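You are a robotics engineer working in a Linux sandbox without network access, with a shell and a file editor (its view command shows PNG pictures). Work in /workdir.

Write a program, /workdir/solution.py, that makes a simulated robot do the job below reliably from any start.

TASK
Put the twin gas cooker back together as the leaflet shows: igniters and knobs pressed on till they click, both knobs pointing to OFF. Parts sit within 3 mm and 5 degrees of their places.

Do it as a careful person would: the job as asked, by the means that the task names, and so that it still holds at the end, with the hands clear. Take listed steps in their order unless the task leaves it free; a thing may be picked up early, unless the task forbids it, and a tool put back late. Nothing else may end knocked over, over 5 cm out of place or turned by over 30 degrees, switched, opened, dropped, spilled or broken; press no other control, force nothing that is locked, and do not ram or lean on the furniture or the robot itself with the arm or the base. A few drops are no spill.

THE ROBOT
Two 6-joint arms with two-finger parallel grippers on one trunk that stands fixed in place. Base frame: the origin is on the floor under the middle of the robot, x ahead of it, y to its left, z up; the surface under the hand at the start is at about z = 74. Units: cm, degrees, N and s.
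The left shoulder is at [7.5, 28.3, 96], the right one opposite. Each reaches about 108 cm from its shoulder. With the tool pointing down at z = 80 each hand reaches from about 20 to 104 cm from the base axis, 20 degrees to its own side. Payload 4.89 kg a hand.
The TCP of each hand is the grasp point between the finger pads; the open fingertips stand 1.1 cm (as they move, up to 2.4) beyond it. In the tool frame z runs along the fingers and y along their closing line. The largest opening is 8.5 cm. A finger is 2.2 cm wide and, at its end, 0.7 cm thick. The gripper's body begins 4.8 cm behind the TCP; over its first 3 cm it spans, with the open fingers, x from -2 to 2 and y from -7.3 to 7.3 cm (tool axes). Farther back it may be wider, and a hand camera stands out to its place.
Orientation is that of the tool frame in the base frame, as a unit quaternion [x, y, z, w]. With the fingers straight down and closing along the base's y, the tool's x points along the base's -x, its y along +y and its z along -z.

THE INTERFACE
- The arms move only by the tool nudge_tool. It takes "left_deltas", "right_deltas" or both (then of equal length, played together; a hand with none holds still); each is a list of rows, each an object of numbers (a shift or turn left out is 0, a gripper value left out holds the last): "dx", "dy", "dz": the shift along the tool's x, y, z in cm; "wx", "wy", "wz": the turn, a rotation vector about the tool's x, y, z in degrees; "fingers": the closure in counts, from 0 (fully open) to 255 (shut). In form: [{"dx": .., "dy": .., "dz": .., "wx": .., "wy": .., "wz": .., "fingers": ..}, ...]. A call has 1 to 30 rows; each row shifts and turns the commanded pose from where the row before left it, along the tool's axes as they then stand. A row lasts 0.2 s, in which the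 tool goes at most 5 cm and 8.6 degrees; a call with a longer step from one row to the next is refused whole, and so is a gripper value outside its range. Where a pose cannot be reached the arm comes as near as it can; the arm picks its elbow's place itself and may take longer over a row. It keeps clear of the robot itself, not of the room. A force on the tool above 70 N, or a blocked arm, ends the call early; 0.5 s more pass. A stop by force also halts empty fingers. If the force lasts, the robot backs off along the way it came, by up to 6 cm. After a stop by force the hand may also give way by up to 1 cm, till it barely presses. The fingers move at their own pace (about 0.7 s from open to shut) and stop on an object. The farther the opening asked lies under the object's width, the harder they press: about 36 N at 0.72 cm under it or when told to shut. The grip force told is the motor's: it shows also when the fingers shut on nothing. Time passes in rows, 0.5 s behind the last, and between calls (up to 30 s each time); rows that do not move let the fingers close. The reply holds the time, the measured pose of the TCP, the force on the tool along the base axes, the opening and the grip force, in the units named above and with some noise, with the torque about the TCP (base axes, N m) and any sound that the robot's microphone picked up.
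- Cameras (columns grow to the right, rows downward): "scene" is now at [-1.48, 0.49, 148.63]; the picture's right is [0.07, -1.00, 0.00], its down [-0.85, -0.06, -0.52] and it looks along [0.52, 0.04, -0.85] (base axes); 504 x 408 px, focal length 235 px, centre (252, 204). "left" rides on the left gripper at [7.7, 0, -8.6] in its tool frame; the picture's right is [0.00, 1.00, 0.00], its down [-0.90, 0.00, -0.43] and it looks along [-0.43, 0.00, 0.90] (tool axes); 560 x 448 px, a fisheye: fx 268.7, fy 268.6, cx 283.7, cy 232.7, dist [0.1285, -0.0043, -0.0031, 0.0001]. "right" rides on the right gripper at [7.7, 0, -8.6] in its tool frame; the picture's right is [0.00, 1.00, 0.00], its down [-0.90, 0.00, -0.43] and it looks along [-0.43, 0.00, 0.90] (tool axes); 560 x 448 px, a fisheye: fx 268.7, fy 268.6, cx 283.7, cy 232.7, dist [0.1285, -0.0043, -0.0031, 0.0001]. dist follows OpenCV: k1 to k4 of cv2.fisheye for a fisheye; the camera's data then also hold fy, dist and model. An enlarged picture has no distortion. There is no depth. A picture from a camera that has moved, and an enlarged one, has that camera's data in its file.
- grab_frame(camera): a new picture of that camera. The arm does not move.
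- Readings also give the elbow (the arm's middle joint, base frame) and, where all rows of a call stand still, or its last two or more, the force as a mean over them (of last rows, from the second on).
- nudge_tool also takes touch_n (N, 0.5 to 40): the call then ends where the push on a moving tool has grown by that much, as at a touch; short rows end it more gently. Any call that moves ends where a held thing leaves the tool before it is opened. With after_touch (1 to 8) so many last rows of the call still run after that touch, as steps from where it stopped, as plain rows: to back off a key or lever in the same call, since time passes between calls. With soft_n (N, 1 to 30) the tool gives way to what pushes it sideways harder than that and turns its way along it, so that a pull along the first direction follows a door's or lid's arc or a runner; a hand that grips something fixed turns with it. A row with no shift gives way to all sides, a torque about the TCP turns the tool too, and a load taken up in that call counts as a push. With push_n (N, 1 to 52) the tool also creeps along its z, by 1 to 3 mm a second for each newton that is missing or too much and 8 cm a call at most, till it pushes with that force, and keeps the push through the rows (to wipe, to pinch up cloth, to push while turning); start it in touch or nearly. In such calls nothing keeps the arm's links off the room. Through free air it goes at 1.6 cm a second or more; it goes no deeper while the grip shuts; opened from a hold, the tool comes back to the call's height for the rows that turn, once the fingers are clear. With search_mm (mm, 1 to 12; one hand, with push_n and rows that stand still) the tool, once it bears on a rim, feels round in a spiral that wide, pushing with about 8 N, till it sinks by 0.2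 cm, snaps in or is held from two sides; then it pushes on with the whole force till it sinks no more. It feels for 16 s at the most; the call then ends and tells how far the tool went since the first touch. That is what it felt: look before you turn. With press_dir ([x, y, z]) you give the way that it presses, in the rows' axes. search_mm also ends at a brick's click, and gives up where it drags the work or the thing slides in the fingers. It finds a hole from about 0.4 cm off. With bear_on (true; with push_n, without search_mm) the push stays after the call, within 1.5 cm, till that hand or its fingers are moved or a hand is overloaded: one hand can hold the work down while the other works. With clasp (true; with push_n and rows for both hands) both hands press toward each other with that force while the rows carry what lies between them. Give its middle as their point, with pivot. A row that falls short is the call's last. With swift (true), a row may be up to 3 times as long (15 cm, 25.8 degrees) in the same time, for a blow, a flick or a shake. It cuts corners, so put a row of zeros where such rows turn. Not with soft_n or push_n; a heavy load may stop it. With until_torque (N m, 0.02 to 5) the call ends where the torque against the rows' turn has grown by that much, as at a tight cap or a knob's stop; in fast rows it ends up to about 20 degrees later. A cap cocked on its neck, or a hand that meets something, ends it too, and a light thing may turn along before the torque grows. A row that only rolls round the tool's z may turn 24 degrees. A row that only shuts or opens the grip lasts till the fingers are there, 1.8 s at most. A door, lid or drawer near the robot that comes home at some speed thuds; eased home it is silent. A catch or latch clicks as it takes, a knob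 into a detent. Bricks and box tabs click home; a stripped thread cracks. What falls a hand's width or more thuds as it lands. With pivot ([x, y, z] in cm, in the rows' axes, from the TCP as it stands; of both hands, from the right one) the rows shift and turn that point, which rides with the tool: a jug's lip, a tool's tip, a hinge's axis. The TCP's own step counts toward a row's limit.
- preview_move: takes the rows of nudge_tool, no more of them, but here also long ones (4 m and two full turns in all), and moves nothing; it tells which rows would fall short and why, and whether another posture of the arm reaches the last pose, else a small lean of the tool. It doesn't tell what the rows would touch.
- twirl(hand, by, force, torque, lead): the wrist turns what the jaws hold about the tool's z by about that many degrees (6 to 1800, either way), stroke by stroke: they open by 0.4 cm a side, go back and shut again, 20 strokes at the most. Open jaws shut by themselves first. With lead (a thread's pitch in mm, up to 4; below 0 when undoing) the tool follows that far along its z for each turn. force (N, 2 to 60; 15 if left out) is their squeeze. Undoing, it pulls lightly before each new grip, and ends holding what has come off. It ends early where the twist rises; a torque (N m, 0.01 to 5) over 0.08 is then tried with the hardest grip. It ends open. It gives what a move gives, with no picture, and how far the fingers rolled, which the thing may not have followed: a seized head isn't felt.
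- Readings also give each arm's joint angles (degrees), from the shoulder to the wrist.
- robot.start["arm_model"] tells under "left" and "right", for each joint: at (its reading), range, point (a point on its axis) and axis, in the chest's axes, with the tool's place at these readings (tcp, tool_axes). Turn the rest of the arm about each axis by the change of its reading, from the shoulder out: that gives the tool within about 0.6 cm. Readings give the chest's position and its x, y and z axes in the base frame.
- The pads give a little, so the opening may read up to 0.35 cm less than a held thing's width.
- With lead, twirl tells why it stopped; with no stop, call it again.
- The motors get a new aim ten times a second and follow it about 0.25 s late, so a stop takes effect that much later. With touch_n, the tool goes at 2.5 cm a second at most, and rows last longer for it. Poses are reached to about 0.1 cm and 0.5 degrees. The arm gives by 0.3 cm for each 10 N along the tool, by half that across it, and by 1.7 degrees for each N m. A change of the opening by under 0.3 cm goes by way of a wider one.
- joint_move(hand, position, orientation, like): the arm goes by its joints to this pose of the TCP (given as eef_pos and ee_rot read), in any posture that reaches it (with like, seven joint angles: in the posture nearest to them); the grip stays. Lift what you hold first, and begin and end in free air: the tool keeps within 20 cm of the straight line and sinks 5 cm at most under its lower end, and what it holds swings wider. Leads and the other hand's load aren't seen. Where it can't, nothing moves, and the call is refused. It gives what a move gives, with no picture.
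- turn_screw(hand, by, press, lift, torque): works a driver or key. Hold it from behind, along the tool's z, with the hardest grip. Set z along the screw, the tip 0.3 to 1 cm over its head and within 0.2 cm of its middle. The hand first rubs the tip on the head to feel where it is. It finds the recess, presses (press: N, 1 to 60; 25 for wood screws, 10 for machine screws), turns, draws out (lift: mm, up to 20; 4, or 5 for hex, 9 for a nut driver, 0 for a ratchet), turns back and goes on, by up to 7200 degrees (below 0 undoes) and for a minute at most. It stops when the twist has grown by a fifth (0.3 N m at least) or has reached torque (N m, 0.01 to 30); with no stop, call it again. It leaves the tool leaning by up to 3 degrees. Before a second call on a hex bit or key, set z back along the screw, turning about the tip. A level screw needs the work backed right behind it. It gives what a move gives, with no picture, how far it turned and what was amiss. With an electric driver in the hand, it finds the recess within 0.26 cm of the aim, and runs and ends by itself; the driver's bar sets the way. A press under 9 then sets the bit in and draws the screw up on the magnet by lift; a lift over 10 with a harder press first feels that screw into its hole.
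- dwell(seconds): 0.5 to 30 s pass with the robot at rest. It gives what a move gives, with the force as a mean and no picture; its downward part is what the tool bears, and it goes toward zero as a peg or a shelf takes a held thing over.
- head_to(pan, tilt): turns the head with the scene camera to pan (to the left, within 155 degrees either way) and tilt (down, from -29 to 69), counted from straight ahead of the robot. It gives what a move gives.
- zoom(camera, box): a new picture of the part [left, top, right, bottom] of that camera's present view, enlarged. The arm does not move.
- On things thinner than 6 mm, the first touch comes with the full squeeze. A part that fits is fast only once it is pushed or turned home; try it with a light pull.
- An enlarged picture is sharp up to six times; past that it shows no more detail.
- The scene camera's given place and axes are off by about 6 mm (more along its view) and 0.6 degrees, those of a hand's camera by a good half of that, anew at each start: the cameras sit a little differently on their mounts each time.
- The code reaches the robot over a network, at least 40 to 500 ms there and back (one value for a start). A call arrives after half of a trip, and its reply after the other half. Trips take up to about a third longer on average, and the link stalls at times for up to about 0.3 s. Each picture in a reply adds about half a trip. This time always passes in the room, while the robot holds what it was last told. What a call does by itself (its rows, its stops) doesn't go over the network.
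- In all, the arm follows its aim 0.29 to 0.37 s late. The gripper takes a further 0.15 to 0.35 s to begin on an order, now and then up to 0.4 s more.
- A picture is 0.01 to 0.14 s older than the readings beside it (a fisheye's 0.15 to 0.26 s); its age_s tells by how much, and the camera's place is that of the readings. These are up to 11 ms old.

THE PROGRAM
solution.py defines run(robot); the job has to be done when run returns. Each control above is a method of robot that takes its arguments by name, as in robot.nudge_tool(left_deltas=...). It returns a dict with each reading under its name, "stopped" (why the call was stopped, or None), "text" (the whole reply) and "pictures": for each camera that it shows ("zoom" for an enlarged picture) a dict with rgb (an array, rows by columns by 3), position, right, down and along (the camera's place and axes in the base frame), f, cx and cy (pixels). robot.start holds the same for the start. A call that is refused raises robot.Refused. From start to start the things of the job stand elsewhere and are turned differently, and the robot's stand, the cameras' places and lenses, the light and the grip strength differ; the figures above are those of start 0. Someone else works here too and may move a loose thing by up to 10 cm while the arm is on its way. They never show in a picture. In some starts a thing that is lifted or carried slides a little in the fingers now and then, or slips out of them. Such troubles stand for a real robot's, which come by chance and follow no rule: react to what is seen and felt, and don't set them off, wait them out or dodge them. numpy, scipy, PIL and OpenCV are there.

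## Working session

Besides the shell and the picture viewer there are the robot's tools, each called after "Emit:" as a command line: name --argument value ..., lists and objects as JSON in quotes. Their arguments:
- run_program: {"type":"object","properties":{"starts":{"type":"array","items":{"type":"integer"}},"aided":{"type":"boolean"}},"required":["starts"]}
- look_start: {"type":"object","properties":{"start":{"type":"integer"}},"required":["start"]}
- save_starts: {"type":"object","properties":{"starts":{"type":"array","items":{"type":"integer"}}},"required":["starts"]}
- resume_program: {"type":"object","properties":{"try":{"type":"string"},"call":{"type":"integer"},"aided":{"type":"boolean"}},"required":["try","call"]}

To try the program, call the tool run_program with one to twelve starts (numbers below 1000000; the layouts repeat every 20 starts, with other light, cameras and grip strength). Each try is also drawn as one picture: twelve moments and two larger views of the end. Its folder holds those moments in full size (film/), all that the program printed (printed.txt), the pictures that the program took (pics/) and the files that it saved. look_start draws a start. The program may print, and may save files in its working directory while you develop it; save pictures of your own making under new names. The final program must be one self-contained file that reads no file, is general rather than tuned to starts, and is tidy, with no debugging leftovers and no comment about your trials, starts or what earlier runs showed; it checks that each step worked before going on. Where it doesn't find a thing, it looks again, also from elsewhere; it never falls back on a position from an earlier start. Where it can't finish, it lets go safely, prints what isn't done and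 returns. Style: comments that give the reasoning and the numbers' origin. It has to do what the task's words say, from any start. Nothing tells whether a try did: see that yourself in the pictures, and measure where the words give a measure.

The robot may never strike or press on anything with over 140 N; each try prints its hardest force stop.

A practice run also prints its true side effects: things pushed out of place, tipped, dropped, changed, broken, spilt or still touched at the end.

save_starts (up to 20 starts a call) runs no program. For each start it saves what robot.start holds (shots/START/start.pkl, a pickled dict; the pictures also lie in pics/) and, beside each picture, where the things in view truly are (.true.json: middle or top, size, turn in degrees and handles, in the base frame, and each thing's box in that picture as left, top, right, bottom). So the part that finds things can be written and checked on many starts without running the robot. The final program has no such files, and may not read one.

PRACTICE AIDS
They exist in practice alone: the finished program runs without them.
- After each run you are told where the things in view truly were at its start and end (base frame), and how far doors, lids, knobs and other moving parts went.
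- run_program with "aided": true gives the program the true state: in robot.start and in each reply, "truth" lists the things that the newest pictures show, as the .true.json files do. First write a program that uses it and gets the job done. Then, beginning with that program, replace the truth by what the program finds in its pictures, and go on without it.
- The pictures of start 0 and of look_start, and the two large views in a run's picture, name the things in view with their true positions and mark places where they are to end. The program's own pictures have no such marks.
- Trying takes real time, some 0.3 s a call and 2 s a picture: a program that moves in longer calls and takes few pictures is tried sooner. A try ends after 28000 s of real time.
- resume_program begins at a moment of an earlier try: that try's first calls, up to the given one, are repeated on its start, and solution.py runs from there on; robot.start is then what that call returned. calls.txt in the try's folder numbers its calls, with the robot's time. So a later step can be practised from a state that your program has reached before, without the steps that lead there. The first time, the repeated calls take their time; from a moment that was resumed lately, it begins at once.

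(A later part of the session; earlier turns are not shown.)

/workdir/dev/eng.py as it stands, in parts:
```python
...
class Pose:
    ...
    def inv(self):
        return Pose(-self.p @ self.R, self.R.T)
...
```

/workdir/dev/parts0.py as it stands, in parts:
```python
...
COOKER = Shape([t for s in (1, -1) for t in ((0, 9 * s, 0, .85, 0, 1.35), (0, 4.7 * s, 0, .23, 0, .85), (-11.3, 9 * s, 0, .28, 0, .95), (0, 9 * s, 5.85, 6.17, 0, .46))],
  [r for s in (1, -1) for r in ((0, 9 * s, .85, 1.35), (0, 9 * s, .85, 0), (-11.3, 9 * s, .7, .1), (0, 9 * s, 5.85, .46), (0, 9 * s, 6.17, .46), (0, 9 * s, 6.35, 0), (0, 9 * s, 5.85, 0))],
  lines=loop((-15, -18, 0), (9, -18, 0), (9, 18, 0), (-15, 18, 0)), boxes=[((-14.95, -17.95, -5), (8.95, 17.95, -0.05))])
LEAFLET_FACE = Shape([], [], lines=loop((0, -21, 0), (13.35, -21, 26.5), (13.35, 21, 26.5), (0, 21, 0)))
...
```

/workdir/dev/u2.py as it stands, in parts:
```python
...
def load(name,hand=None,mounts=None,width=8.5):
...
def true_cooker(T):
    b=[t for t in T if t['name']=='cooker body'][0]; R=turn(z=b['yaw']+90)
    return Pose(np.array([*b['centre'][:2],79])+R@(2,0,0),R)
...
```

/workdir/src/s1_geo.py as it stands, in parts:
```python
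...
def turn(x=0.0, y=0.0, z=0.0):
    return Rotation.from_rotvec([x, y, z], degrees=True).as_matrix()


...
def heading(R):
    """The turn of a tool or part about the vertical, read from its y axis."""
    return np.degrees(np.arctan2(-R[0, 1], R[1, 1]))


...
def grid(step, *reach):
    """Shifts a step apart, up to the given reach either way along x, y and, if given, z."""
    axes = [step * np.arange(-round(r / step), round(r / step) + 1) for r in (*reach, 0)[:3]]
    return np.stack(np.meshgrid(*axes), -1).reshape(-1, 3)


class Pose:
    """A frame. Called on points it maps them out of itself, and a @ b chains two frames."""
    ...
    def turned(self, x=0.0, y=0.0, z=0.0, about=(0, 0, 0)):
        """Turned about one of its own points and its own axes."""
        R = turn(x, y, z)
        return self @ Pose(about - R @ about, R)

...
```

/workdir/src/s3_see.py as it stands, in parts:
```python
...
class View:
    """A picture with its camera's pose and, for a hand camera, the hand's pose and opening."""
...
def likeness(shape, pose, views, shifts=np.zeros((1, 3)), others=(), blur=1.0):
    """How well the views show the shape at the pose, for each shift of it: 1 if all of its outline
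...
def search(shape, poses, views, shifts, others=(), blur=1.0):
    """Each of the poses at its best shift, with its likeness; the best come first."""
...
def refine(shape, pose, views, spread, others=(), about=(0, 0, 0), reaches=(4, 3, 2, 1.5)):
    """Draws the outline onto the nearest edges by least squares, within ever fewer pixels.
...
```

```bash
cd /workdir; cat dev/u2.py dev/t15.py dev/t16.py dev/t18.py dev/t19.py; ls runs; ls runs/013_start202 2>/dev/null | head -50; python3 -c "
import pickle;s=pickle.load(open('shots/0/start.pkl','rb'));print(s.keys());print(s['text'][:1500]);print({k:(v if k!='rgb' else v.shape) for k,v in s['pictures']['scene'].items()});print(s['arm_model']['left'])"
```

```text
import json,glob,os,sys,time,pickle
from PIL import Image
for _f in ('s1_geo','s2_things','s3_see'): exec(compile(open('/workdir/src/'+_f+'.py').read(),_f,'exec'))
cal=pickle.load(open('/workdir/dev/cal3.pkl','rb'))
def load(name,hand=None,mounts=None,width=8.5):
    name=name[:-4] if name.endswith('.png') else name
    p=json.load(open(name+'.json')); p['rgb']=np.array(Image.open(name+'.png').convert('RGB'))
    hand=p.get('hand',hand)
    if hand=='scene':
        v=View(p,Pose(p['position'],np.array([p['right'],p['down'],p['along']]).T))
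    else:
        tool=Pose(p[hand+'_pos'],Rotation.from_quat(p[hand+'_rot']).as_matrix())
        v=View(p,(tool@LENS).changed(np.array(p['mount']) if 'mount' in p else np.array(mounts[hand]) if mounts else np.zeros(6)),tool,p.get('width',width))
    v.truth=p.get('truth'); v.raw=p; v.hand=hand; v.name=name
    return v
def true_cooker(T):
    b=[t for t in T if t['name']=='cooker body'][0]; R=turn(z=b['yaw']+90)
    return Pose(np.array([*b['centre'][:2],79])+R@(2,0,0),R)
def true_parts(T):
    return [(k,Pose([*t['centre'][:2],t['centre'][2]-k.height/2 if t['tilt']>1 else t['foot_top_z'][0]],turn(z=t['yaw']+90)),t) for t in T for k in ORDER if k.name==t['name']]
def draw(v,items,up=1,others=()):
    im=cv2.resize((255*(v.rgb/255)**.7).astype(np.uint8),None,fx=up,fy=up,interpolation=cv2.INTER_CUBIC)
    for shape,pose in items:
        P,T,_=v.outline(shape,pose,others)
        for q in v.project(pose(P)): cv2.circle(im,tuple(int(round(c*16)) for c in (q+0.5)*up-0.5),14,(255,0,255),-1,shift=4)
    return im
def crop(im,c,h):
    im=cv2.copyMakeBorder(im,h,h,h,h,cv2.BORDER_CONSTANT); x,y=np.clip(np.round(c).astype(int),0,np.array(im.shape[1::-1])-2*h); return im[y:y+2*h,x:x+2*h]
def sheet(ims,cols,out='/workdir/pics/m1.png',size=None):
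    if size: ims=[cv2.resize(i,(size,int(size*i.shape[0]/i.shape[1])),interpolation=cv2.INTER_AREA) for i in ims]
    h=max(i.shape[0] for i in ims); w=max(i.shape[1] for i in ims); rows=-(-len(ims)//cols)
    W=np.zeros((rows*h,cols*w,3),np.uint8)
    for k,i in enumerate(ims): W[k//cols*h:k//cols*h+i.shape[0],k%cols*w:k%cols*w+i.shape[1]]=i
    Image.fromarray(W).save(out)
np.set_printoptions(precision=2,suppress=True,linewidth=200)
from u2 import *
print(LENS.R.T)
for r in list(cal)[:int(sys.argv[1])]:
    V=[load(f,None,cal[r][0]) for f in sorted(glob.glob(r+'/*_survey.png'))[:2]]; c=true_cooker(V[0].truth); t0=time.time()
    T={(k.name,*p.p.round(1)):(k,p) for v in V for k,p,t in true_parts(v.truth)}.values()
    others=[(COOKER,c)]; line=r[-3:]
    for kind in ORDER:
        tiles=[Pose(p+(55,0,74)) for p in grid(5,40,75)]
        def table(pose,m):
            ring=pose(circle(kind.radius+m)); sh=[(v,v.shows(ring,others)) for v in V]
            return max([v.coloured('table',ring[s])*s.mean() for v,s in sh if s.any()],default=0)
        tiles=[t for t in tiles if table(t,3)>.2]
        res=[]
        for s,p in search(kind.shape,tiles,V,grid(.35,2.5,2.5),others,1.2)[:10]:
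            s2,q=settle(kind,p,V,(.5,.5,0,0,0),others)
            if all(apart(q,b)>kind.radius for a,b,_ in res) and table(q,1.2)>.3: res.append((s2,q,s))
        res.sort(key=lambda a:-a[0]); good=[];bad=[]
        for s,q,s0 in res:
            e=min([(apart(q,p),abs(wrap(heading(q.R)-heading(p.R)))) for k,p in T if k is kind],default=(9,0))
            (good if e[0]<.5 else bad).append('%.2f'%s+('(%.2f%s)'%(e[0],',%d'%e[1] if kind is KNOB else '') if e[0]<.5 else '@%s %.1f'%min([(k.name.split()[1],apart(q,p)) for k,p in T],key=lambda a:a[1])))
        line+=' | '+kind.name.split()[1][:3]+' '+' '.join(good)+' x'+''.join(bad[:1])
    print(line,'%.0fs'%(time.time()-t0),flush=True)
from u2 import *
out={}
for r in cal:
    fs=sorted(glob.glob(r+'/*_survey.png'))[:2]+sorted(glob.glob(r+'/*_cal.png')+glob.glob(r+'/*igniter_end.png'))
    vs=[load(f) for f in fs]; M={};C={}
    for h in ('left','right'):
        V=[v for v in vs if v.hand==h]; c=true_cooker(V[0].truth)
        c,m=refine(MARKS,c,V,[2,2,0,0,0,3,.25,.25,.45,.3,.3,.3],reaches=(12,10,8,6,4,3,2,2))
        for v in V: v.camera=v.camera.changed(m)
        c,m2=refine(COOKER,c,V,[2,2,0,0,0,3,.25,.25,.45,.3,.3,.3],reaches=(2,1.5,1.5))
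        M[h]=(m+m2).tolist(); C[h]=(c.p,c.R)
        print(r[-3:],h[0],c.p-true_cooker(V[0].truth).p,m,m2,np.array([likeness(COOKER,c,[v])[0] for v in V]))
    out[r]=(M,C)
pickle.dump(out,open('cal3.pkl','wb'))
from u2 import *
S={}
for r in cal:
  for k in ORDER:
    n=k.name.split()[1]
    for tag in ('over','overz'):
      for f in sorted(glob.glob(f'{r}/*{n}_{tag}.png')):
        v=load(f,None,cal[r][0]); c=[a for a in true_parts(v.truth) if a[0] is k]
        if not c: continue
        _,p,t=min(c,key=lambda a:np.linalg.norm(a[1].p-v.tool.p))
        if t['tilt']>1 or np.linalg.norm(p.p-v.tool.p)>12: continue
        p=Pose([*p.p[:2],t['centre'][2]-{'cap':.58,'ring':.85,'igniter':1.55}.get(n,k.height/2)],v.tool.R@DOWN if k is not KNOB else p.R)
        st=p.raised(.3)@Pose([.05,.1,0])
        sh=grid(.08,0,.32,.8)@v.tool.R.T
        s0,q=search(k.shape,[st],[v],sh)[0]
        out=[s0]
        for sp in ((.1,.2,.1),(1,1,1)):
            s,u=settle(k,q,[v],(*sp,3 if k.wall else .3,2)); out+=[*(p.inv()@u).p]
        S.setdefault((n,tag),[]).append(out+[s,tilt(u.R)])
for k,a in S.items():
    a=np.array(a); print('%-8s %-5s %2d'%(*k,len(a)),'score',np.percentile(a[:,7],[0,50]),'tight mean',a[:,1:4].mean(0),'sd',a[:,1:4].std(0),'free mean',a[:,4:7].mean(0),'sd',a[:,4:7].std(0),'max',abs(a[:,4:7]).max(0),'tilt %.1f'%a[:,8].max())
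from u2 import *
ims=[]
for k,fs in ((IGNITER,sorted(glob.glob('../runs/01[01]_*/*igniter_overz.png'))[::2][:10]),(KNOB,sorted(glob.glob('../runs/01[01]_*/*knob_overz.png'))[::2][:5]),(PAN,sorted(glob.glob('../runs/01[01]_*/*pan_over.png'))[::2][:5])):
    for f in fs:
        r=os.path.dirname(f); v=load(f,None,cal[r][0]); c=[a for a in true_parts(v.truth) if a[0] is k]
        _,p,t=min(c,key=lambda a:np.linalg.norm(a[1].p-v.tool.p))
        if k is PAN: print(t)
        p=Pose([*p.p[:2],t['centre'][2]-k.height/2],v.tool.R@DOWN if k is not KNOB else p.R)
        s,u=settle(k,p,[v],(.1,.2,.1,3 if k.wall else .3,2))
        h=(max(k.radius,k.height/2)*1.5+.2)/np.linalg.norm(p.p-v.camera.p)*v.f[0]; up=160/h
        im=crop(draw(v,[(k.shape,u)] if k is PAN else [],up),(v.project(p([0,0,k.height/2]))+.5)*up,160).copy(); cv2.putText(im,'%.2f'%s,(3,14),0,.5,(255,255,0)); ims.append(im)
sheet(ims,5)
002_start1
003_start0
004_start0
005_start0
006_start0
007_start0
008_start0
009_start102
009_start103
009_start104
009_start105
009_start107
009_start108
009_start109
009_start111
009_start112
009_start114
009_start115
009_start118
010_start201
011_start202
011_start203
011_start204
011_start205
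011_start207
011_start208
011_start210
011_start212
011_start214
011_start216
011_start218
011_start219
012_start0
013_start205
013_start214
013_start216
013_start219
dict_keys(['stopped', 'text', 'time_s', 'left_eef_pos', 'left_ee_rot', 'left_contact_force', 'left_torque', 'left_width', 'left_gripper_force', 'left_joint angles', 'left_elbow', 'right_eef_pos', 'right_ee_rot', 'right_contact_force', 'right_torque', 'right_width', 'right_gripper_force', 'right_joint angles', 'right_elbow', 'chest position', 'chest axes', 'head pan, tilt', 'pictures', 'arm_model'])
time_s: 0.0
left_eef_pos: [64.02, 34.78, 103.9]
left_ee_rot: [0.0, 1.0, 0.0, 0.0]
left_contact_force: [-1.2, 0.3, -1.3]
left_torque: [0.01, 0.04, -0.02]
left_width: 8.55
left_gripper_force: 0.0
left_joint angles: [-6.2, 12.1, 0.0, 91.9, 104.0, 90.0, -6.2]
left_elbow: [14.85, 42.32, 137.62]
right_eef_pos: [64.81, -24.39, 106.04]
right_ee_rot: [0.0, 1.0, 0.0, 0.0]
right_contact_force: [0.0, -0.1, 0.0]
right_torque: [0.02, -0.03, -0.02]
right_width: 8.51
right_gripper_force: 0.1
right_joint angles: [4.1, 15.4, 0.0, 84.5, 99.9, 90.0, 4.1]
right_elbow: [17.01, -40.67, 137.01]
chest position: [-0.01, -0.01, 96.01]
chest axes: [[1.0, 0.0, 0.0], [0.0, 1.0, 0.0], [0.0, 0.0, 1.0]]
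head pan, tilt: [3.9, 58.5]
{'position': array([ -1.48,   0.49, 148.63]), 'right': array([ 0.0687, -0.9976,  0.    ]), 'down': array([-0.8505, -0.0585, -0.5227]), 'along': array([ 0.5214,  0.0359, -0.8525]), 'f': 235.0, 'cx': 252.0, 'cy': 204.0, 'age_s': 0.047, 'rgb': (408, 504, 3)}
{'at': [-6.18, 12.05, 0.0, 91.91, 103.98, 89.98, -6.17], 'range': [[-170.0, 170.0], [-95.0, 112.0], [0.0, 0.0], [2.0, 164.0], [-66.0, 273.0], [-170.0, 170.0], [-175.0, 175.0]], 'point': [[6.0, 42.0, 0.0], [7.49, 28.28, 0.0], [7.49, 28.28, 0.0], [14.9, 42.26, 41.56], [52.72, 46.35, 32.1], [54.09, 33.73, 32.1], [64.03, 34.8, 22.11]], 'axis': [[0.0, 0.0, -1.0], [-0.1076, 0.9942, 0.0], [0.0, 0.0, 0.0], [-0.1076, 0.9942, 0.0], [0.1076, -0.9942, 0.0], [0.9942, 0.1076, 0.0003], [-0.0003, 0.0003, 1.0]], 'slides': [False, False, False, False, False, False, False], 'tcp': [64.04, 34.8, 7.9], 'tool_axes': [[-1.0, -0.0002, -0.0003], [-0.0002, 1.0, -0.0003], [0.0003, -0.0003, -1.0]]}
```

View /workdir/start0/pics/000_scene.png

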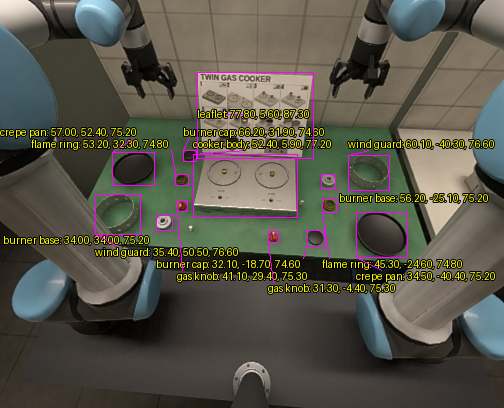

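```bash
cd /workdir/dev; ls ../shots/0 ../shots/0/pics; cat > t20.py <<'E'
from u2 import *
for s in range(20):
    st=pickle.load(open(f'../shots/{s}/start.pkl','rb')); p=st['pictures']['scene']
    v=View(p,Pose(p['position'],np.array([p['right'],p['down'],p['along']]).T))
    T=json.load(open(glob.glob(f'../shots/{s}/pics/*scene.true.json')[0]))['things']; c=true_cooker(T); t0=time.time()
    res=search(COOKER,[Pose((60,0,79),turn(z=a)) for a in range(-18,19,3)],[v],grid(.8,28,32),blur=1.2)
    sc,q=res[0]; q2,_=refine(COOKER,q,[v],(1,1,0,0,0,3),reaches=(2,1.5,1.5))
    t1=time.time()
    lf=[t for t in T if t['name']=='leaflet'][0]
    r2=search(LEAFLET_FACE,[(q2@Pose((20,0,-5))).turned(z=a) for a in range(-12,13,3)],[v],grid(.8,10,20),[(COOKER,q2)],blur=1.2)
    print(s,'%.2f %.2f'%(sc,likeness(COOKER,q2,[v])[0]),q2.p-c.p,'%.1f'%(heading(q2.R)-heading(c.R)),'%.1fs'%(t1-t0),'leaf %.2f'%r2[0][0],r2[0][1].p[:2]-lf['centre'][:2],heading(r2[0][1].R).round(1),lf['yaw'],c.inv()(lf['centre']),lf['size'])
E
python3 t20.py; python3 t15.py 6
```

```text
../shots/0:
pics
start.pkl

../shots/0/pics:
000_left.json
000_left.png
000_left.true.json
000_right.json
000_right.png
000_right.true.json
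000_scene.json
000_scene.png
000_scene.true.json
0 0.78 0.83 [-0.26 -0.1   0.  ] -0.0 1.0s leaf 0.94 [-7.66  0.19] -0.0 -90.0 [23.4 -0.3  8.3] [42.0, 19.3, 26.5]
1 0.83 0.85 [-0.95  0.6   0.  ] 0.1 1.1s leaf 0.83 [-9.38  0.89] -2.9 -90.0 [25.24  0.03  8.3 ] [42.0, 19.3, 26.5]
2 0.71 0.79 [-0.88 -0.14  0.  ] 0.1 1.3s leaf 0.93 [-10.08  -0.27] -0.9 -90.0 [22.79  1.03  8.3 ] [42.0, 19.3, 26.5]
3 0.70 0.74 [-1.44 -0.69  0.  ] -0.2 1.3s leaf 0.91 [-9.74 -0.79] 0.8 -87.0 [25.03 -4.07  8.3 ] [42.0, 19.3, 26.5]
[[ 0.    1.    0.  ]
 [-0.9   0.   -0.43]
 [-0.43  0.    0.9 ]]
201 | ign 0.76(0.15) 0.63(0.07) x0.42@cap 1.5 | bas 0.86(0.09) 0.82(0.14) x0.89@ring 0.1 | rin 0.90(0.03) 0.86(0.09) x0.60@knob 0.2 | cap 0.93(0.14) 0.92(0.05) x0.66@base 0.7 | gua 0.91(0.26) 0.86(0.35) x0.67@pan 1.0 | pan 0.99(0.08) 0.97(0.13) x0.61@guard 1.9 | kno 0.75(0.13,0) 0.71(0.16,0) x0.23@knob 17.5 17s
202 | ign 0.62(0.14) 0.59(0.14) x0.42@base 7.6 | bas 0.85(0.08) 0.81(0.11) x0.46@knob 0.2 | rin 0.83(0.08) x0.82@ring 0.6 | cap 0.97(0.10) 0.95(0.03) x0.00@pan 16.9 | gua 0.90(0.27) 0.88(0.40) x0.51@cap 33.4 | pan 0.96(0.07) 0.96(0.03) x0.64@guard 1.5 | kno 0.82(0.01,2) 0.77(0.15,5) x0.12@ring 26.8 16s
203 | ign 0.60(0.14) 0.57(0.10) x0.41@cap 1.0 | bas 0.83(0.05) 0.82(0.03) x0.66@cap 1.2 | rin 0.85(0.08) 0.83(0.07) x0.78@knob 0.2 | cap 0.99(0.03) 0.93(0.18) x0.49@knob 12.2 | gua 0.91(0.14) 0.82(0.16) x | pan 0.98(0.26) 0.96(0.08) x0.68@guard 1.2 | kno 0.82(0.04,8) 0.81(0.06,7) x0.00@cap 31.7 16s
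204 | ign 0.80(0.07) 0.69(0.16) x0.35@guard 6.5 | bas 0.83(0.13) 0.80(0.08) x0.83@ring 0.0 | rin 0.83(0.05) 0.75(0.08) x0.67@knob 0.2 | cap 0.95(0.04) 0.93(0.08) x0.48@base 0.7 | gua 0.87(0.15) 0.85(0.18) x | pan 0.97(0.08) 0.96(0.09) x0.54@guard 2.0 | kno 0.78(0.13,2) 0.76(0.08,2) x0.00@pan 19.8 14s
205 | ign 0.64(0.07) 0.63(0.18) x0.45@cap 1.6 | bas 0.83(0.10) 0.83(0.05) x0.75@ring 0.2 | rin 0.86(0.02) 0.83(0.14) x0.61@knob 0.1 | cap 0.98(0.07) 0.94(0.10) x0.51@ring 0.9 | gua 0.89(0.18) 0.87(0.19) x | pan 0.98(0.02) 0.96(0.16) x0.52@guard 1.6 | kno 0.80(0.06,2) 0.78(0.11,0) x0.00@igniter 7.2 14s
207 | ign 0.86(0.16) 0.64(0.09) x0.33@guard 6.8 | bas 0.82(0.14) 0.78(0.09) x0.33@cap 0.1 | rin 0.91(0.07) 0.88(0.11) x0.66@knob 0.3 | cap 0.98(0.10) 0.96(0.09) x0.46@base 0.8 | gua 0.91(0.16) 0.81(0.23) x | pan 0.98(0.29) 0.98(0.09) x0.70@guard 1.5 | kno 0.80(0.05,4) 0.80(0.09,3) x0.38@guard 27.6 16sTraceback (most recent call last):
  File "/workdir/dev/t20.py", line 9, in <module>
    lf=[t for t in T if t['name']=='leaflet'][0]
       ~~~~~~~~~~~~~~~~~~~~~~~~~~~~~~~~~~~~~~^^^
IndexError: list index out of range
```

```bash
cd /workdir/dev; sed -i "s/lf=\[t for t in T if t\['name'\]=='leaflet'\]\[0\]/lf=([t for t in T if t['name']=='leaflet']+[dict(centre=[0,0,0],yaw=0,size=0)])[0]/" t20.py; python3 t20.py
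```

```text
0 0.78 0.83 [-0.26 -0.1   0.  ] -0.0 1.3s leaf 0.94 [-7.66  0.19] -0.0 -90.0 [23.4 -0.3  8.3] [42.0, 19.3, 26.5]
1 0.83 0.85 [-0.95  0.6   0.  ] 0.1 1.2s leaf 0.83 [-9.38  0.89] -2.9 -90.0 [25.24  0.03  8.3 ] [42.0, 19.3, 26.5]
2 0.71 0.79 [-0.88 -0.14  0.  ] 0.1 1.2s leaf 0.93 [-10.08  -0.27] -0.9 -90.0 [22.79  1.03  8.3 ] [42.0, 19.3, 26.5]
3 0.70 0.74 [-1.44 -0.69  0.  ] -0.2 1.2s leaf 0.91 [-9.74 -0.79] 0.8 -87.0 [25.03 -4.07  8.3 ] [42.0, 19.3, 26.5]
4 0.73 0.77 [-0.28 -0.15  0.  ] -0.6 1.1s leaf 0.88 [79.42 14.64] -0.6 0 [-64.5 -15.  -79. ] 0
5 0.80 0.83 [-0.3   0.25  0.  ] 0.5 1.0s leaf 0.83 [78.6  -4.59] 0.5 0 [-64.5   5.  -79. ] 0
6 0.73 0.79 [-1.69 -1.12  0.  ] -0.1 1.1s leaf 0.83 [-9.91 -1.12] -2.1 -90.0 [23.41  0.09  8.3 ] [42.0, 19.3, 26.5]
7 0.77 0.84 [0.11 1.   0.  ] 1.1 0.8s leaf 0.86 [-8.29  1.  ] 1.1 -90.0 [22.8  2.8  8.3] [42.0, 19.3, 26.5]
8 0.68 0.73 [-0.45  0.26  0.  ] 0.3 0.9s leaf 0.89 [-7.78  0.42] 0.3 -89.0 [23.2  -2.62  8.3 ] [42.0, 19.3, 26.5]
9 0.72 0.77 [ 0.87 -0.4   0.  ] -0.5 0.9s leaf 0.94 [-7.43 -0.27] -0.5 -89.0 [24.3 -0.3  8.3] [42.0, 19.3, 26.5]
10 0.69 0.76 [-0.81  0.17  0.  ] -0.5 1.0s leaf 0.88 [-8.92  0.69] -2.5 -90.0 [22.5   0.07  8.3 ] [42.0, 19.3, 26.5]
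11 0.79 0.81 [ 1.65 -0.23  0.  ] -0.8 0.9s leaf 0.85 [-5.45 -0.42] 0.2 -90.0 [23.06 -2.54  8.3 ] [42.0, 19.3, 26.5]
12 0.74 0.76 [0.98 0.09 0.  ] 0.5 1.0s leaf 0.73 [-7.14 -0.08] 3.5 -90.0 [23.35 -0.27  8.3 ] [42.0, 19.3, 26.5]
13 0.75 0.78 [-1.65  0.28  0.  ] -0.3 1.2s leaf 0.85 [-9.85  0.36] -0.3 -90.0 [23.4  0.6  8.3] [42.0, 19.3, 26.5]
14 0.78 0.82 [-0.28 -0.69  0.  ] -0.1 1.3s leaf 0.82 [-8.18 -0.63] -0.1 -89.0 [23.1  1.5  8.3] [42.0, 19.3, 26.5]
15 0.80 0.87 [-0.01  0.16  0.  ] -0.8 1.0s leaf 0.96 [-8.01  0.36] -0.8 -90.0 [24.8  0.3  8.3] [42.0, 19.3, 26.5]
16 0.81 0.84 [ 0.   -0.83  0.  ] -0.4 1.2s leaf 0.83 [-7.1  -0.87] -0.4 -90.0 [22.3 -0.9  8.3] [42.0, 19.3, 26.5]
17 0.72 0.81 [-1.3   0.05  0.  ] -0.4 1.1s leaf 0.95 [-10.3   -0.09] -0.4 -90.0 [23.4  0.   8.3] [42.0, 19.3, 26.5]
18 0.71 0.71 [ 0.44 -0.16  0.  ] 0.3 1.0s leaf 0.84 [84.21 -2.7 ] 3.3 0 [-69.28   4.13 -79.  ] 0
19 0.79 0.79 [-1.31  0.6   0.  ] 0.3 1.1s leaf 0.92 [-9.52  0.21] 0.3 -89.0 [22.6 -3.5  8.3] [42.0, 19.3, 26.5]
```

```bash
cd /workdir/runs; cat 0*/log.txt | grep -o "heard[^]]*" | sort | uniq -c; grep -A16 "== igniter" 011_start202/log.txt | cut -c1-330 | head -40; grep -A16 "== knob" 011_start205/log.txt | cut -c1-330 | head -60
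```

```text
      1 heard: pop'
     21 heard: snap'
== igniter -1 left score 0.94 yaws 15 -1
above l t 55.1 [29.74, 31.71, 83.04] yaw 15 F [0.0, -0.5, -0.2] T [0.0, -0.01, -0.01] w 3.06 0.1  []
   truth pre [29.7, 31.8, 75.5] -17.0 0 [74.0, 77.1]
down l t 58.4 [29.65, 31.71, 81.13] yaw 15 F [0.1, -0.9, 0.6] T [-0.01, 0.02, -0.02] w 3.06 0.2  ["left hand out of reach, approached as far as the arm can: row 4 (row 4: the arm would meet the robot's body; short by 0.4 cm and 0.0 degrees)"]
grip l t 59.9 [29.65, 31.71, 81.13] yaw 15 F [0.3, -0.3, -0.7] T [0.04, 0.0, -0.02] w 0.0 30.0  []
   truth  [46.6, 39.6, 75.2] -95.0 0 [74.0, 76.4]
   truth  [54.6, 35.9, 74.8] -84.0 0 [74.0, 75.7]
   truth  [66.6, 41.2, 74.6] 84.0 0 [74.0, 75.1]
   truth  [34.9, 53.2, 76.6] 20.0 0 [74.0, 79.2]
   truth  [57.4, 59.4, 75.2] -92.0 0 [74.0, 76.5]
   truth  [37.5, -24.7, 75.2] 140.0 0 [74.0, 76.4]
   truth  [58.6, -14.5, 74.8] -163.0 0 [74.0, 75.7]
   truth  [33.3, -8.7, 74.6] -113.0 0 [74.0, 75.1]
   truth  [62.7, -29.3, 76.6] -122.0 0 [74.0, 79.2]
   truth  [39.2, -38.3, 75.2] 93.0 0 [74.0, 76.5]
   truth  [29.7, 31.8, 75.5] -17.0 0 [74.0, 77.1]
   truth  [40.6, 33.1, 75.3] -102.0 0 [74.0, 76.6]
--
== igniter -1 left score 0.94 yaws 15 -1
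above l t 78.8 [29.59, 31.78, 83.1] yaw 15 F [0.3, -0.7, 1.4] T [-0.02, 0.02, 0.02] w 3.09 0.0  []
   truth pre [29.7, 31.8, 75.5] -17.0 0 [74.0, 77.1]
down l t 81.8 [29.6, 31.8, 81.27] yaw 15 F [-0.6, 0.5, 0.4] T [-0.02, 0.01, 0.0] w 3.09 0.0  ["left hand out of reach, approached as far as the arm can: row 3 (row 3: the arm would meet the robot's body; short by 0.3 cm and 0.0 degrees)"]
grip l t 83.5 [29.6, 31.8, 81.27] yaw 15 F [-0.6, -0.7, 0.8] T [0.01, -0.01, 0.01] w 0.0 29.7  []
   truth  [46.6, 39.6, 75.2] -95.0 0 [74.0, 76.4]
   truth  [54.6, 35.9, 74.8] -84.0 0 [74.0, 75.7]
   truth  [66.6, 41.2, 74.6] 84.0 0 [74.0, 75.1]
   truth  [34.9, 53.2, 76.6] 20.0 0 [74.0, 79.2]
   truth  [57.4, 59.4, 75.2] -92.0 0 [74.0, 76.5]
   truth  [37.5, -24.7, 75.2] 140.0 0 [74.0, 76.4]
   truth  [58.6, -14.5, 74.8] -163.0 0 [74.0, 75.7]
   truth  [33.3, -8.7, 74.6] -113.0 0 [74.0, 75.1]
   truth  [62.7, -29.3, 76.6] -122.0 0 [74.0, 79.2]
   truth  [39.2, -38.3, 75.2] 93.0 0 [74.0, 76.5]
   truth  [29.7, 31.8, 75.5] -17.0 0 [74.0, 77.1]
   truth  [40.6, 33.1, 75.3] -102.0 0 [74.0, 76.6]
--
== igniter -1 left score 0.94 yaws 15 -1
above l t 102.3 [29.45, 31.89, 83.0] yaw 15 F [-0.2, 0.3, -0.6] T [-0.02, -0.01, 0.02] w 3.09 0.1  []
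   truth pre [29.7, 31.8, 75.5] -17.0 0 [74.0, 77.1]
down l t 105.2 [29.56, 31.79, 81.43] yaw 15 F [-0.9, 0.8, 0.4] T [0.0, -0.04, 0.0] w 3.09 0.1  ["left hand out of reach, approached as far as the arm can: row 3 (row 3: the arm would meet the robot's body; short by 0.3 cm and 0.0 degrees)"]
== knob -1 right score 0.93 yaws -53 -0
above r t 471.4 [68.63, -30.41, 82.68] yaw 127 F [0.9, -0.1, -0.3] T [-0.03, 0.01, 0.01] w 2.6 0.0  ['stops so far: 1, the hardest at 78 N']
   truth pre [68.6, -30.5, 75.3] -143.0 0 [74.0, 76.6]
down r t 475.3 [68.57, -30.51, 77.84] yaw 127 F [0.2, 0.4, 0.4] T [-0.01, 0.01, -0.01] w 2.6 0.1  ['stops so far: 1, the hardest at 78 N']
grip r t 476.6 [68.58, -30.51, 77.87] yaw 127 F [0.8, 0.1, 0.2] T [0.01, -0.04, 0.05] w 1.01 25.8  ['stops so far: 1, the hardest at 78 N']
   truth grip [68.6, -30.5, 75.3] -143.0 1 [74.0, 76.6]
lift r t 478.6 [68.56, -30.59, 79.93] yaw 127 F [-0.6, -0.9, 0.3] T [0.03, 0.01, 0.0] w 1.01 25.7  ['stops so far: 1, the hardest at 78 N']
   truth lift [68.5, -30.6, 77.4] -143.0 1 [76.1, 78.7]
over r t 484.3 [53.22, -14.04, 85.16] yaw 180 F [0.2, 0.2, -0.6] T [-0.02, 0.02, 0.02] w 1.01 25.7  ['stops so far: 1, the hardest at 78 N']
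   truth over [53.2, -14.0, 82.6] -90.0 0 [81.3, 83.9]
touch 0.02 r t 488.7 [53.22, -14.12, 83.08] yaw 180 F [0.4, 0.8, 0.0] T [0.05, -0.02, 0.01] w 1.01 25.9 stopped in row 8 (right hand): the force on the tool changed by as much as was a ['stops so far: 1, the hardest at 78 N']
push -0.05 r t 490.3 [53.23, -14.14, 83.01] yaw 180 F [-0.2, -1.1, 9.0] T [0.05, -0.09, -0.02] w 1.01 25.6  ['stops so far: 1, the hardest at 78 N']
open r t 492.1 [53.21, -14.14, 83.02] yaw 180 F [-0.2, 0.7, 0.5] T [0.0, -0.02, 0.0] w 1.95 0.0  ['stops so far: 1, the hardest at 78 N']
   truth end [53.2, -14.2, 80.4] -90.0 4 [79.0, 81.8]
== knob -1 right score 1.28 yaws -0 -0
above r t 502.8 [53.38, -14.15, 87.64] yaw 0 F [0.0, 0.3, 0.8] T [-0.04, -0.02, 0.03] w 2.58 0.0  ['stops so far: 1, the hardest at 78 N']
   truth pre [53.2, -14.2, 80.4] -90.0 4 [79.0, 81.8]
down r t 506.8 [53.1, -14.33, 82.99] yaw -0 F [0.6, 0.5, 0.4] T [-0.02, -0.01, -0.01] w 2.58 0.0  ['stops so far: 1, the hardest at 78 N']
grip r t 508.3 [53.1, -14.32, 83.02] yaw 0 F [0.4, 0.1, 0.2] T [0.06, 0.01, 0.03] w 1.03 25.4  ['stops so far: 1, the hardest at 78 N']
   truth grip [53.2, -14.3, 80.4] -90.0 3 [79.0, 81.8]
lift r t 510.4 [53.01, -14.32, 85.01] yaw 0 F [0.7, -0.2, -0.6] T [-0.01, 0.0, -0.01] w 1.03 25.9  ['stops so far: 1, the hardest at 78 N']
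   truth lift [53.1, -14.3, 82.4] -90.0 2 [81.1, 83.8]
over r t 512.1 [53.02, -14.12, 85.22] yaw 0 F [-0.2, 0.4, 0.6] T [-0.01, -0.05, 0.0] w 1.0 26.1  ['stops so far: 1, the hardest at 78 N']
   truth over [53.1, -14.1, 82.6] -90.0 2 [81.3, 84.0]
touch 0.64 r t 516.0 [53.11, -14.03, 83.76] yaw 0 F [0.0, -0.9, -0.5] T [-0.02, 0.04, -0.02] w 1.0 25.4 stopped in row 5 (right hand): the force on the tool changed by as much as was a ['stops so far: 1, the hardest at 78 N']
push -0.11 r t 517.5 [53.13, -14.06, 83.01] yaw 0 F [-4.4, -3.2, 16.6] T [0.12, 0.03, 0.01] w 1.0 25.7  ['stops so far: 1, the hardest at 78 N']
open r t 519.7 [53.12, -14.08, 83.03] yaw 0 F [-0.4, -0.4, -0.3] T [0.04, 0.0, 0.0] w 1.93 0.1  ['stops so far: 1, the hardest at 78 N']
   truth end [53.2, -14.1, 80.4] -90.0 4 [79.0, 81.9]
== knob -1 right score 1.33 yaws -0 -0
above r t 523.8 [53.23, -14.18, 87.65] yaw 0 F [-0.1, 0.5, -1.2] T [-0.01, 0.03, -0.01] w 2.58 0.1  ['stops so far: 1, the hardest at 78 N']
   truth pre [53.2, -14.1, 80.4] -90.0 4 [79.0, 81.9]
down r t 527.7 [53.14, -14.13, 82.9] yaw -0 F [-0.2, 0.1, 0.6] T [-0.02, 0.02, -0.01] w 2.58 0.1  ['stops so far: 1, the hardest at 78 N']
grip r t 529.1 [53.12, -14.13, 82.92] yaw -0 F [-0.7, 0.2, 1.7] T [0.04, -0.01, -0.02] w 1.03 25.6  ['stops so far: 1, the hardest at 78 N']
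   truth grip [53.2, -14.1, 80.5] -90.0 2 [79.1, 81.8]
lift r t 531.1 [53.08, -14.23, 84.94] yaw -0 F [-0.3, 0.2, -0.3] T [0.03, -0.01, 0.0] w 1.03 26.1  ['stops so far: 1, the hardest at 78 N']
   truth lift [53.2, -14.2, 82.5] -90.0 2 [81.1, 83.8]
over r t 532.9 [53.09, -14.11, 85.03] yaw -0 F [0.3, -0.7, 0.0] T [0.0, 0.02, 0.0] w 1.03 25.7  ['stops so far: 1, the hardest at 78 N']
   truth over [53.2, -14.1, 82.6] -90.0 2 [81.2, 83.9]
touch 0.70 r t 536.6 [53.2, -14.04, 83.63] yaw -0 F [-1.2, 0.3, -0.4] T [-0.05, 0.02, 0.01] w 1.03 26.0 stopped in row 5 (right hand): the force on the tool changed by as much as was a ['stops so far: 1, the hardest at 78 N']
push -0.04 r t 538.1 [53.21, -14.04, 82.89] yaw -0 F [-1.0, -2.5, 13.8] T [0.11, 0.01, 0.0] w 1.03 25.9  ['stops so far: 1, the hardest at 78 N']
open r t 539.9 [53.19, -14.05, 82.91] yaw -0 F [0.1, 0.1, -0.9] T [0.07, 0.01, -0.03] w 1.9 0.0  ['stops so far: 1, the hardest at 78 N']
   truth end [53.3, -14.1, 80.4] -90.0 4 [79.0, 81.9]
== knob -1 right score 1.33 yaws -0 -0
above r t 544.1 [53.38, -14.09, 87.65] yaw -0 F [1.0, 0.2, -0.4] T [0.01, 0.01, -0.02] w 2.59 0.0  ['stops so far: 1, the hardest at 78 N']
   truth pre [53.3, -14.1, 80.4] -90.0 4 [79.0, 81.9]
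down r t 548.0 [53.32, -14.06, 82.96] yaw 0 F [-0.1, -0.4, -1.3] T [0.0, -0.02, 0.0] w 2.59 0.0  ['stops so far: 1, the hardest at 78 N']
grip r t 549.3 [53.32, -14.07, 82.96] yaw -0 F [0.7, 0.4, 0.4] T [0.02, -0.04, 0.01] w 1.0 25.4  ['stops so far: 1, the hardest at 78 N']
   truth grip [53.3, -14.0, 80.5] -90.0 1 [79.1, 81.8]
lift r t 551.2 [53.28, -14.08, 85.11] yaw -0 F [0.5, -0.9, -0.9] T [0.0, -0.04, -0.03] w 1.0 26.3  ['stops so far: 1, the hardest at 78 N']
   truth lift [53.3, -14.0, 82.6] -90.0 1 [81.3, 84.0]
over r t 553.0 [53.2, -13.95, 85.21] yaw -0 F [-0.6, 0.3, -0.3] T [0.01, 0.02, -0.03] w 1.0 25.5  ['stops so far: 1, the hardest at 78 N']
   truth over [53.2, -13.9, 82.7] -90.0 1 [81.4, 84.1]
touch -0.05 r t 557.4 [53.17, -14.01, 82.96] yaw -0 F [0.0, -0.2, -0.7] T [-0.03, 0.0, 0.02] w 1.0 25.7 stopped in row 8 (right hand): the force on the tool changed by as much as was a ['stops so far: 1, the hardest at 78 N']
push -0.09 r t 559.1 [53.19, -14.04, 82.92] yaw -0 F [0.4, -0.9, 9.1] T [0.12, -0.07, 0.0] w 1.0 25.5  ['stops so far: 1, the hardest at 78 N']
open r t 560.9 [53.16, -14.09, 82.93] yaw -0 F [-0.8, -0.4, 0.2] T [0.02, 0.03, 0.02] w 1.95 0.0  ['stops so far: 1, the hardest at 78 N']
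   truth end [53.2, -14.1, 80.4] -90.0 4 [79.0, 81.9]
== knob -1 right score 1.33 yaws -0 -0
above r t 565.0 [53.27, -14.04, 87.64] yaw -0 F [-0.1, 0.8, 0.1] T [0.03, -0.01, -0.01] w 2.63 0.0  ['stops so far: 1, the hardest at 78 N']
   truth pre [53.2, -14.1, 80.4] -90.0 4 [79.0, 81.9]
down r t 568.9 [53.28, -14.05, 82.89] yaw -0 F [-0.5, 0.0, 0.0] T [0.01, 0.01, 0.01] w 2.63 0.1  ['stops so far: 1, the hardest at 78 N']
```

```bash
cd /workdir; grep -n "push" solution.py | head -20; cd runs; grep -h -A14 "== pan" 013_start2*/log.txt | cut -c1-260 | head -50; ls 013_start205 013_start205/pics | head -30
```

```text
144:    def __init__(self, name, shape, radius, height, grip, tips, seat, lead, wall=0.0, push=6):
146:IGNITER = Kind('spark igniter', lathe([(0, .75, 0, .95), (0, .6, .95, 2.4), (0, .1, 2.6, 3.1)], [(.75, 0), (.75, .95), (.6, 2.35), (.46, 2.6)]), .75, 3.1, 1.5, .5, (0, 4.7, 0), .9, push=12)
150:GUARD = Kind('wind guard', lathe([(6.48, 6.64, 0, 5.2)], [(6.48, 5.2), (6.64, 5.2), (6.64, 0)]), 6.64, 5.2, .3, 3.0, (0, 9, 0), .5, wall=6.6, push=5)
151:PAN = Kind('crepe pan', lathe([(7.64, 8, .7, 2.5), (0, 8, .7, 1.25), (0, 6.3, 0, .7)], [(8, 2.5), (7.64, 2.5), (8, .7), (6.3, 0)]), 8, 2.5, .5, 1.3, (0, 9, 4.5), .7, wall=7.78, push=5)
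152:KNOB = Kind('gas knob', lathe([(0, 1.7, 0, .85)], [(1.7, 0), (1.7, .85), (1.56, 1.2)], boxes=[((-1.5, -.5, .85), (1.5, .5, 2.6))]), 1.7, 2.6, 1.0, 1.4, (-11.3, 9, .2), .75, push=12)
234:        if not whole or 'push_n' in options or 'soft_n' in options:
286:        self.send([{'dz': 0.0}] * rows, push_n=force, **options)
445:        arm.press(kind.push, soft_n=2, press_dir=down); self.log(arm, 'push %.2f' % gap())
447:            arm.press(max(kind.push, 10), search_mm=4, press_dir=down); self.log(arm, 'search %.2f' % gap()); print('search', n, '%.2f' % gap())
== pan -1 right score 1.82 yaws -30 15
above r t 86.9 [46.08, -52.62, 82.32] yaw -30 F [-0.5, -0.1, -0.1] T [0.02, -0.02, 0.04] w 2.06 0.0  []
   truth pre [49.7, -46.0, 75.2] -18.0 0 [74.0, 76.5]
down r t 90.8 [45.83, -52.67, 77.77] yaw -30 F [0.0, -0.5, 1.2] T [0.02, 0.01, 0.0] w 2.06 0.0  []
grip r t 92.3 [45.83, -52.66, 77.78] yaw -30 F [-0.4, 0.0, -0.1] T [0.24, 0.01, 0.06] w 0.41 22.1  []
   truth grip [49.7, -46.1, 75.3] -18.0 0 [74.0, 76.5]
lift 56 r t 98.7 [50.14, -45.12, 90.93] yaw -30 F [0.5, -0.3, -2.9] T [-0.07, 0.02, 0.01] w 0.39 22.5  []
   truth lift [51.2, -43.3, 82.9] -24.0 56 [74.3, 91.4]
over r t 104.8 [64.2, -13.01, 99.96] yaw 16 F [0.0, -0.3, -3.7] T [-0.05, -0.05, -0.01] w 0.39 22.3  []
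   truth over [63.7, -11.0, 91.9] 22.0 56 [83.4, 100.4]
lowered r t 114.2 [66.46, -21.14, 89.03] yaw 15 F [-0.6, 1.0, -2.7] T [-0.13, 0.0, 0.04] w 0.39 21.9  []
   truth lowered [64.5, -13.9, 85.4] 27.0 6 [83.2, 87.6]
   truth guard [64.6, -14.0, 81.6] -63.0 0 [79.0, 84.2]
touch -0.09 r t 116.7 [66.5, -21.46, 87.59] yaw 15 F [-0.6, -0.1, -2.5] T [-0.05, -0.06, 0.02] w 0.39 22.5 stopped in row 9 (right hand): the force on the tool changed by as much as was a []
push -0.05 r t 118.3 [66.5, -21.46, 87.59] yaw 15 F [-0.9, -1.2, 0.9] T [-0.04, -0.29, 0.0] w 0.39 22.5  []
--
== pan 1 left score 1.76 yaws -0 -30
above l t 131.7 [76.41, 27.49, 82.34] yaw -0 F [-0.4, 0.0, 0.5] T [0.0, -0.02, -0.03] w 2.09 0.1  []
   truth pre [76.5, 35.3, 75.2] 178.0 0 [74.0, 76.5]
down l t 135.6 [76.55, 27.51, 77.7] yaw -0 F [-0.8, -0.4, 0.7] T [0.0, -0.03, -0.04] w 2.09 0.1  []
grip l t 137.2 [76.55, 27.52, 77.71] yaw 0 F [-0.1, 1.4, 0.4] T [0.28, -0.06, -0.02] w 0.6 25.5  []
   truth grip [76.7, 35.2, 75.3] 177.0 0 [74.0, 76.5]
lift 57 l t 143.6 [76.41, 36.4, 90.89] yaw 0 F [0.1, 0.1, -4.3] T [-0.08, 0.03, 0.03] w 0.57 24.8  []
   truth lift [76.6, 38.7, 83.0] 178.0 56 [75.3, 90.7]
over l t 150.5 [65.19, 4.83, 99.9] yaw -30 F [-0.3, 0.1, -2.4] T [-0.1, 0.04, 0.02] w 0.47 24.2  []
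   truth over [66.4, 6.5, 91.8] 145.0 56 [83.8, 99.9]
lowered l t 159.9 [60.58, -2.44, 88.83] yaw -30 F [-0.1, -0.1, -3.4] T [-0.09, 0.0, 0.05] w 0.47 23.6  []
   truth lowered [64.6, 4.0, 85.4] 143.0 5 [83.2, 87.6]
   truth guard [64.5, 3.9, 81.6] -125.0 0 [79.0, 84.2]
touch -0.06 l t 162.3 [60.47, -2.68, 87.49] yaw -30 F [0.7, 0.0, -1.6] T [-0.19, 0.03, -0.01] w 0.47 24.2 stopped in row 9 (left hand): the force on the tool changed by as much as was as []
push 0.01 l t 163.8 [60.44, -2.68, 87.49] yaw -30 F [-0.3, 1.0, 2.0] T [-0.03, 0.19, 0.05] w 0.47 24.1  []
--
== pan -1 right score 1.69 yaws -15 30
above r t 103.7 [35.47, -37.97, 82.26] yaw -15 F [0.1, 0.9, 0.3] T [-0.03, -0.03, 0.0] w 2.13 0.0  []
   truth pre [33.8, -45.7, 75.2] -124.0 0 [74.0, 76.5]
down r t 107.5 [35.63, -38.09, 77.76] yaw -15 F [0.5, 0.1, -0.4] T [-0.03, 0.01, 0.01] w 2.13 0.0  []
grip r t 108.8 [35.65, -38.12, 77.79] yaw -15 F [0.2, 1.6, -0.4] T [-0.24, 0.0, 0.03] w 0.57 26.2  []
   truth grip [33.8, -45.6, 75.3] -124.0 0 [74.0, 76.5]
lift 58 r t 115.0 [33.22, -46.87, 91.12] yaw -15 F [-0.4, 0.1, -4.1] T [0.07, -0.02, -0.01] w 0.58 25.4  []
   truth lift [32.8, -49.1, 83.2] -137.0 57 [74.0, 92.4]
over r t 122.1 [55.01, -10.47, 100.02] yaw 30 F [-0.1, 0.8, -3.6] T [0.06, 0.04, 0.01] w 0.58 26.0  []
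   truth over [56.2, -12.3, 92.1] -92.0 57 [82.9, 101.3]
lowered r t 131.4 [50.55, -2.51, 88.58] yaw 30 F [-0.1, 0.8, -3.3] T [0.08, 0.06, -0.02] w 0.58 25.6  []
   truth lowered [54.4, -9.0, 85.4] -79.0 5 [83.2, 87.6]
   truth guard [54.6, -9.0, 81.6] 2.0 0 [79.0, 84.2]
touch -0.08 r t 133.9 [50.55, -2.33, 87.26] yaw 30 F [-0.4, 0.4, -2.6] T [0.11, 0.05, 0.0] w 0.58 25.9 stopped in row 9 (right hand): the force on the tool changed by as much as was a []
push -0.01 r t 135.4 [50.53, -2.37, 87.26] yaw 30 F [0.2, 1.1, 3.3] T [0.16, 0.05, 0.04] w 0.58 25.9  []
--
== pan 1 left score 1.98 yaws 15 -30
above l t 148.5 [59.88, 52.36, 82.28] yaw 15 F [0.6, 0.4, 0.9] T [-0.03, -0.02, 0.01] w 2.07 0.1  []
013_start205:
001_survey.json
001_survey.png
002_survey.json
002_survey.png
003_guard_pre.json
003_guard_pre.png
004_guard_grip.json
004_guard_grip.png
005_guard_over.json
005_guard_over.png
006_guard_overz.json
006_guard_overz.png
007_guard_end.json
007_guard_end.png
008_guard_pre.json
008_guard_pre.png
009_guard_grip.json
009_guard_grip.png
010_guard_over.json
010_guard_over.png
011_guard_overz.json
011_guard_overz.png
012_guard_end.json
012_guard_end.png
013_pan_pre.json
013_pan_pre.png
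014_pan_grip.json
014_pan_grip.png
015_pan_over.json
```

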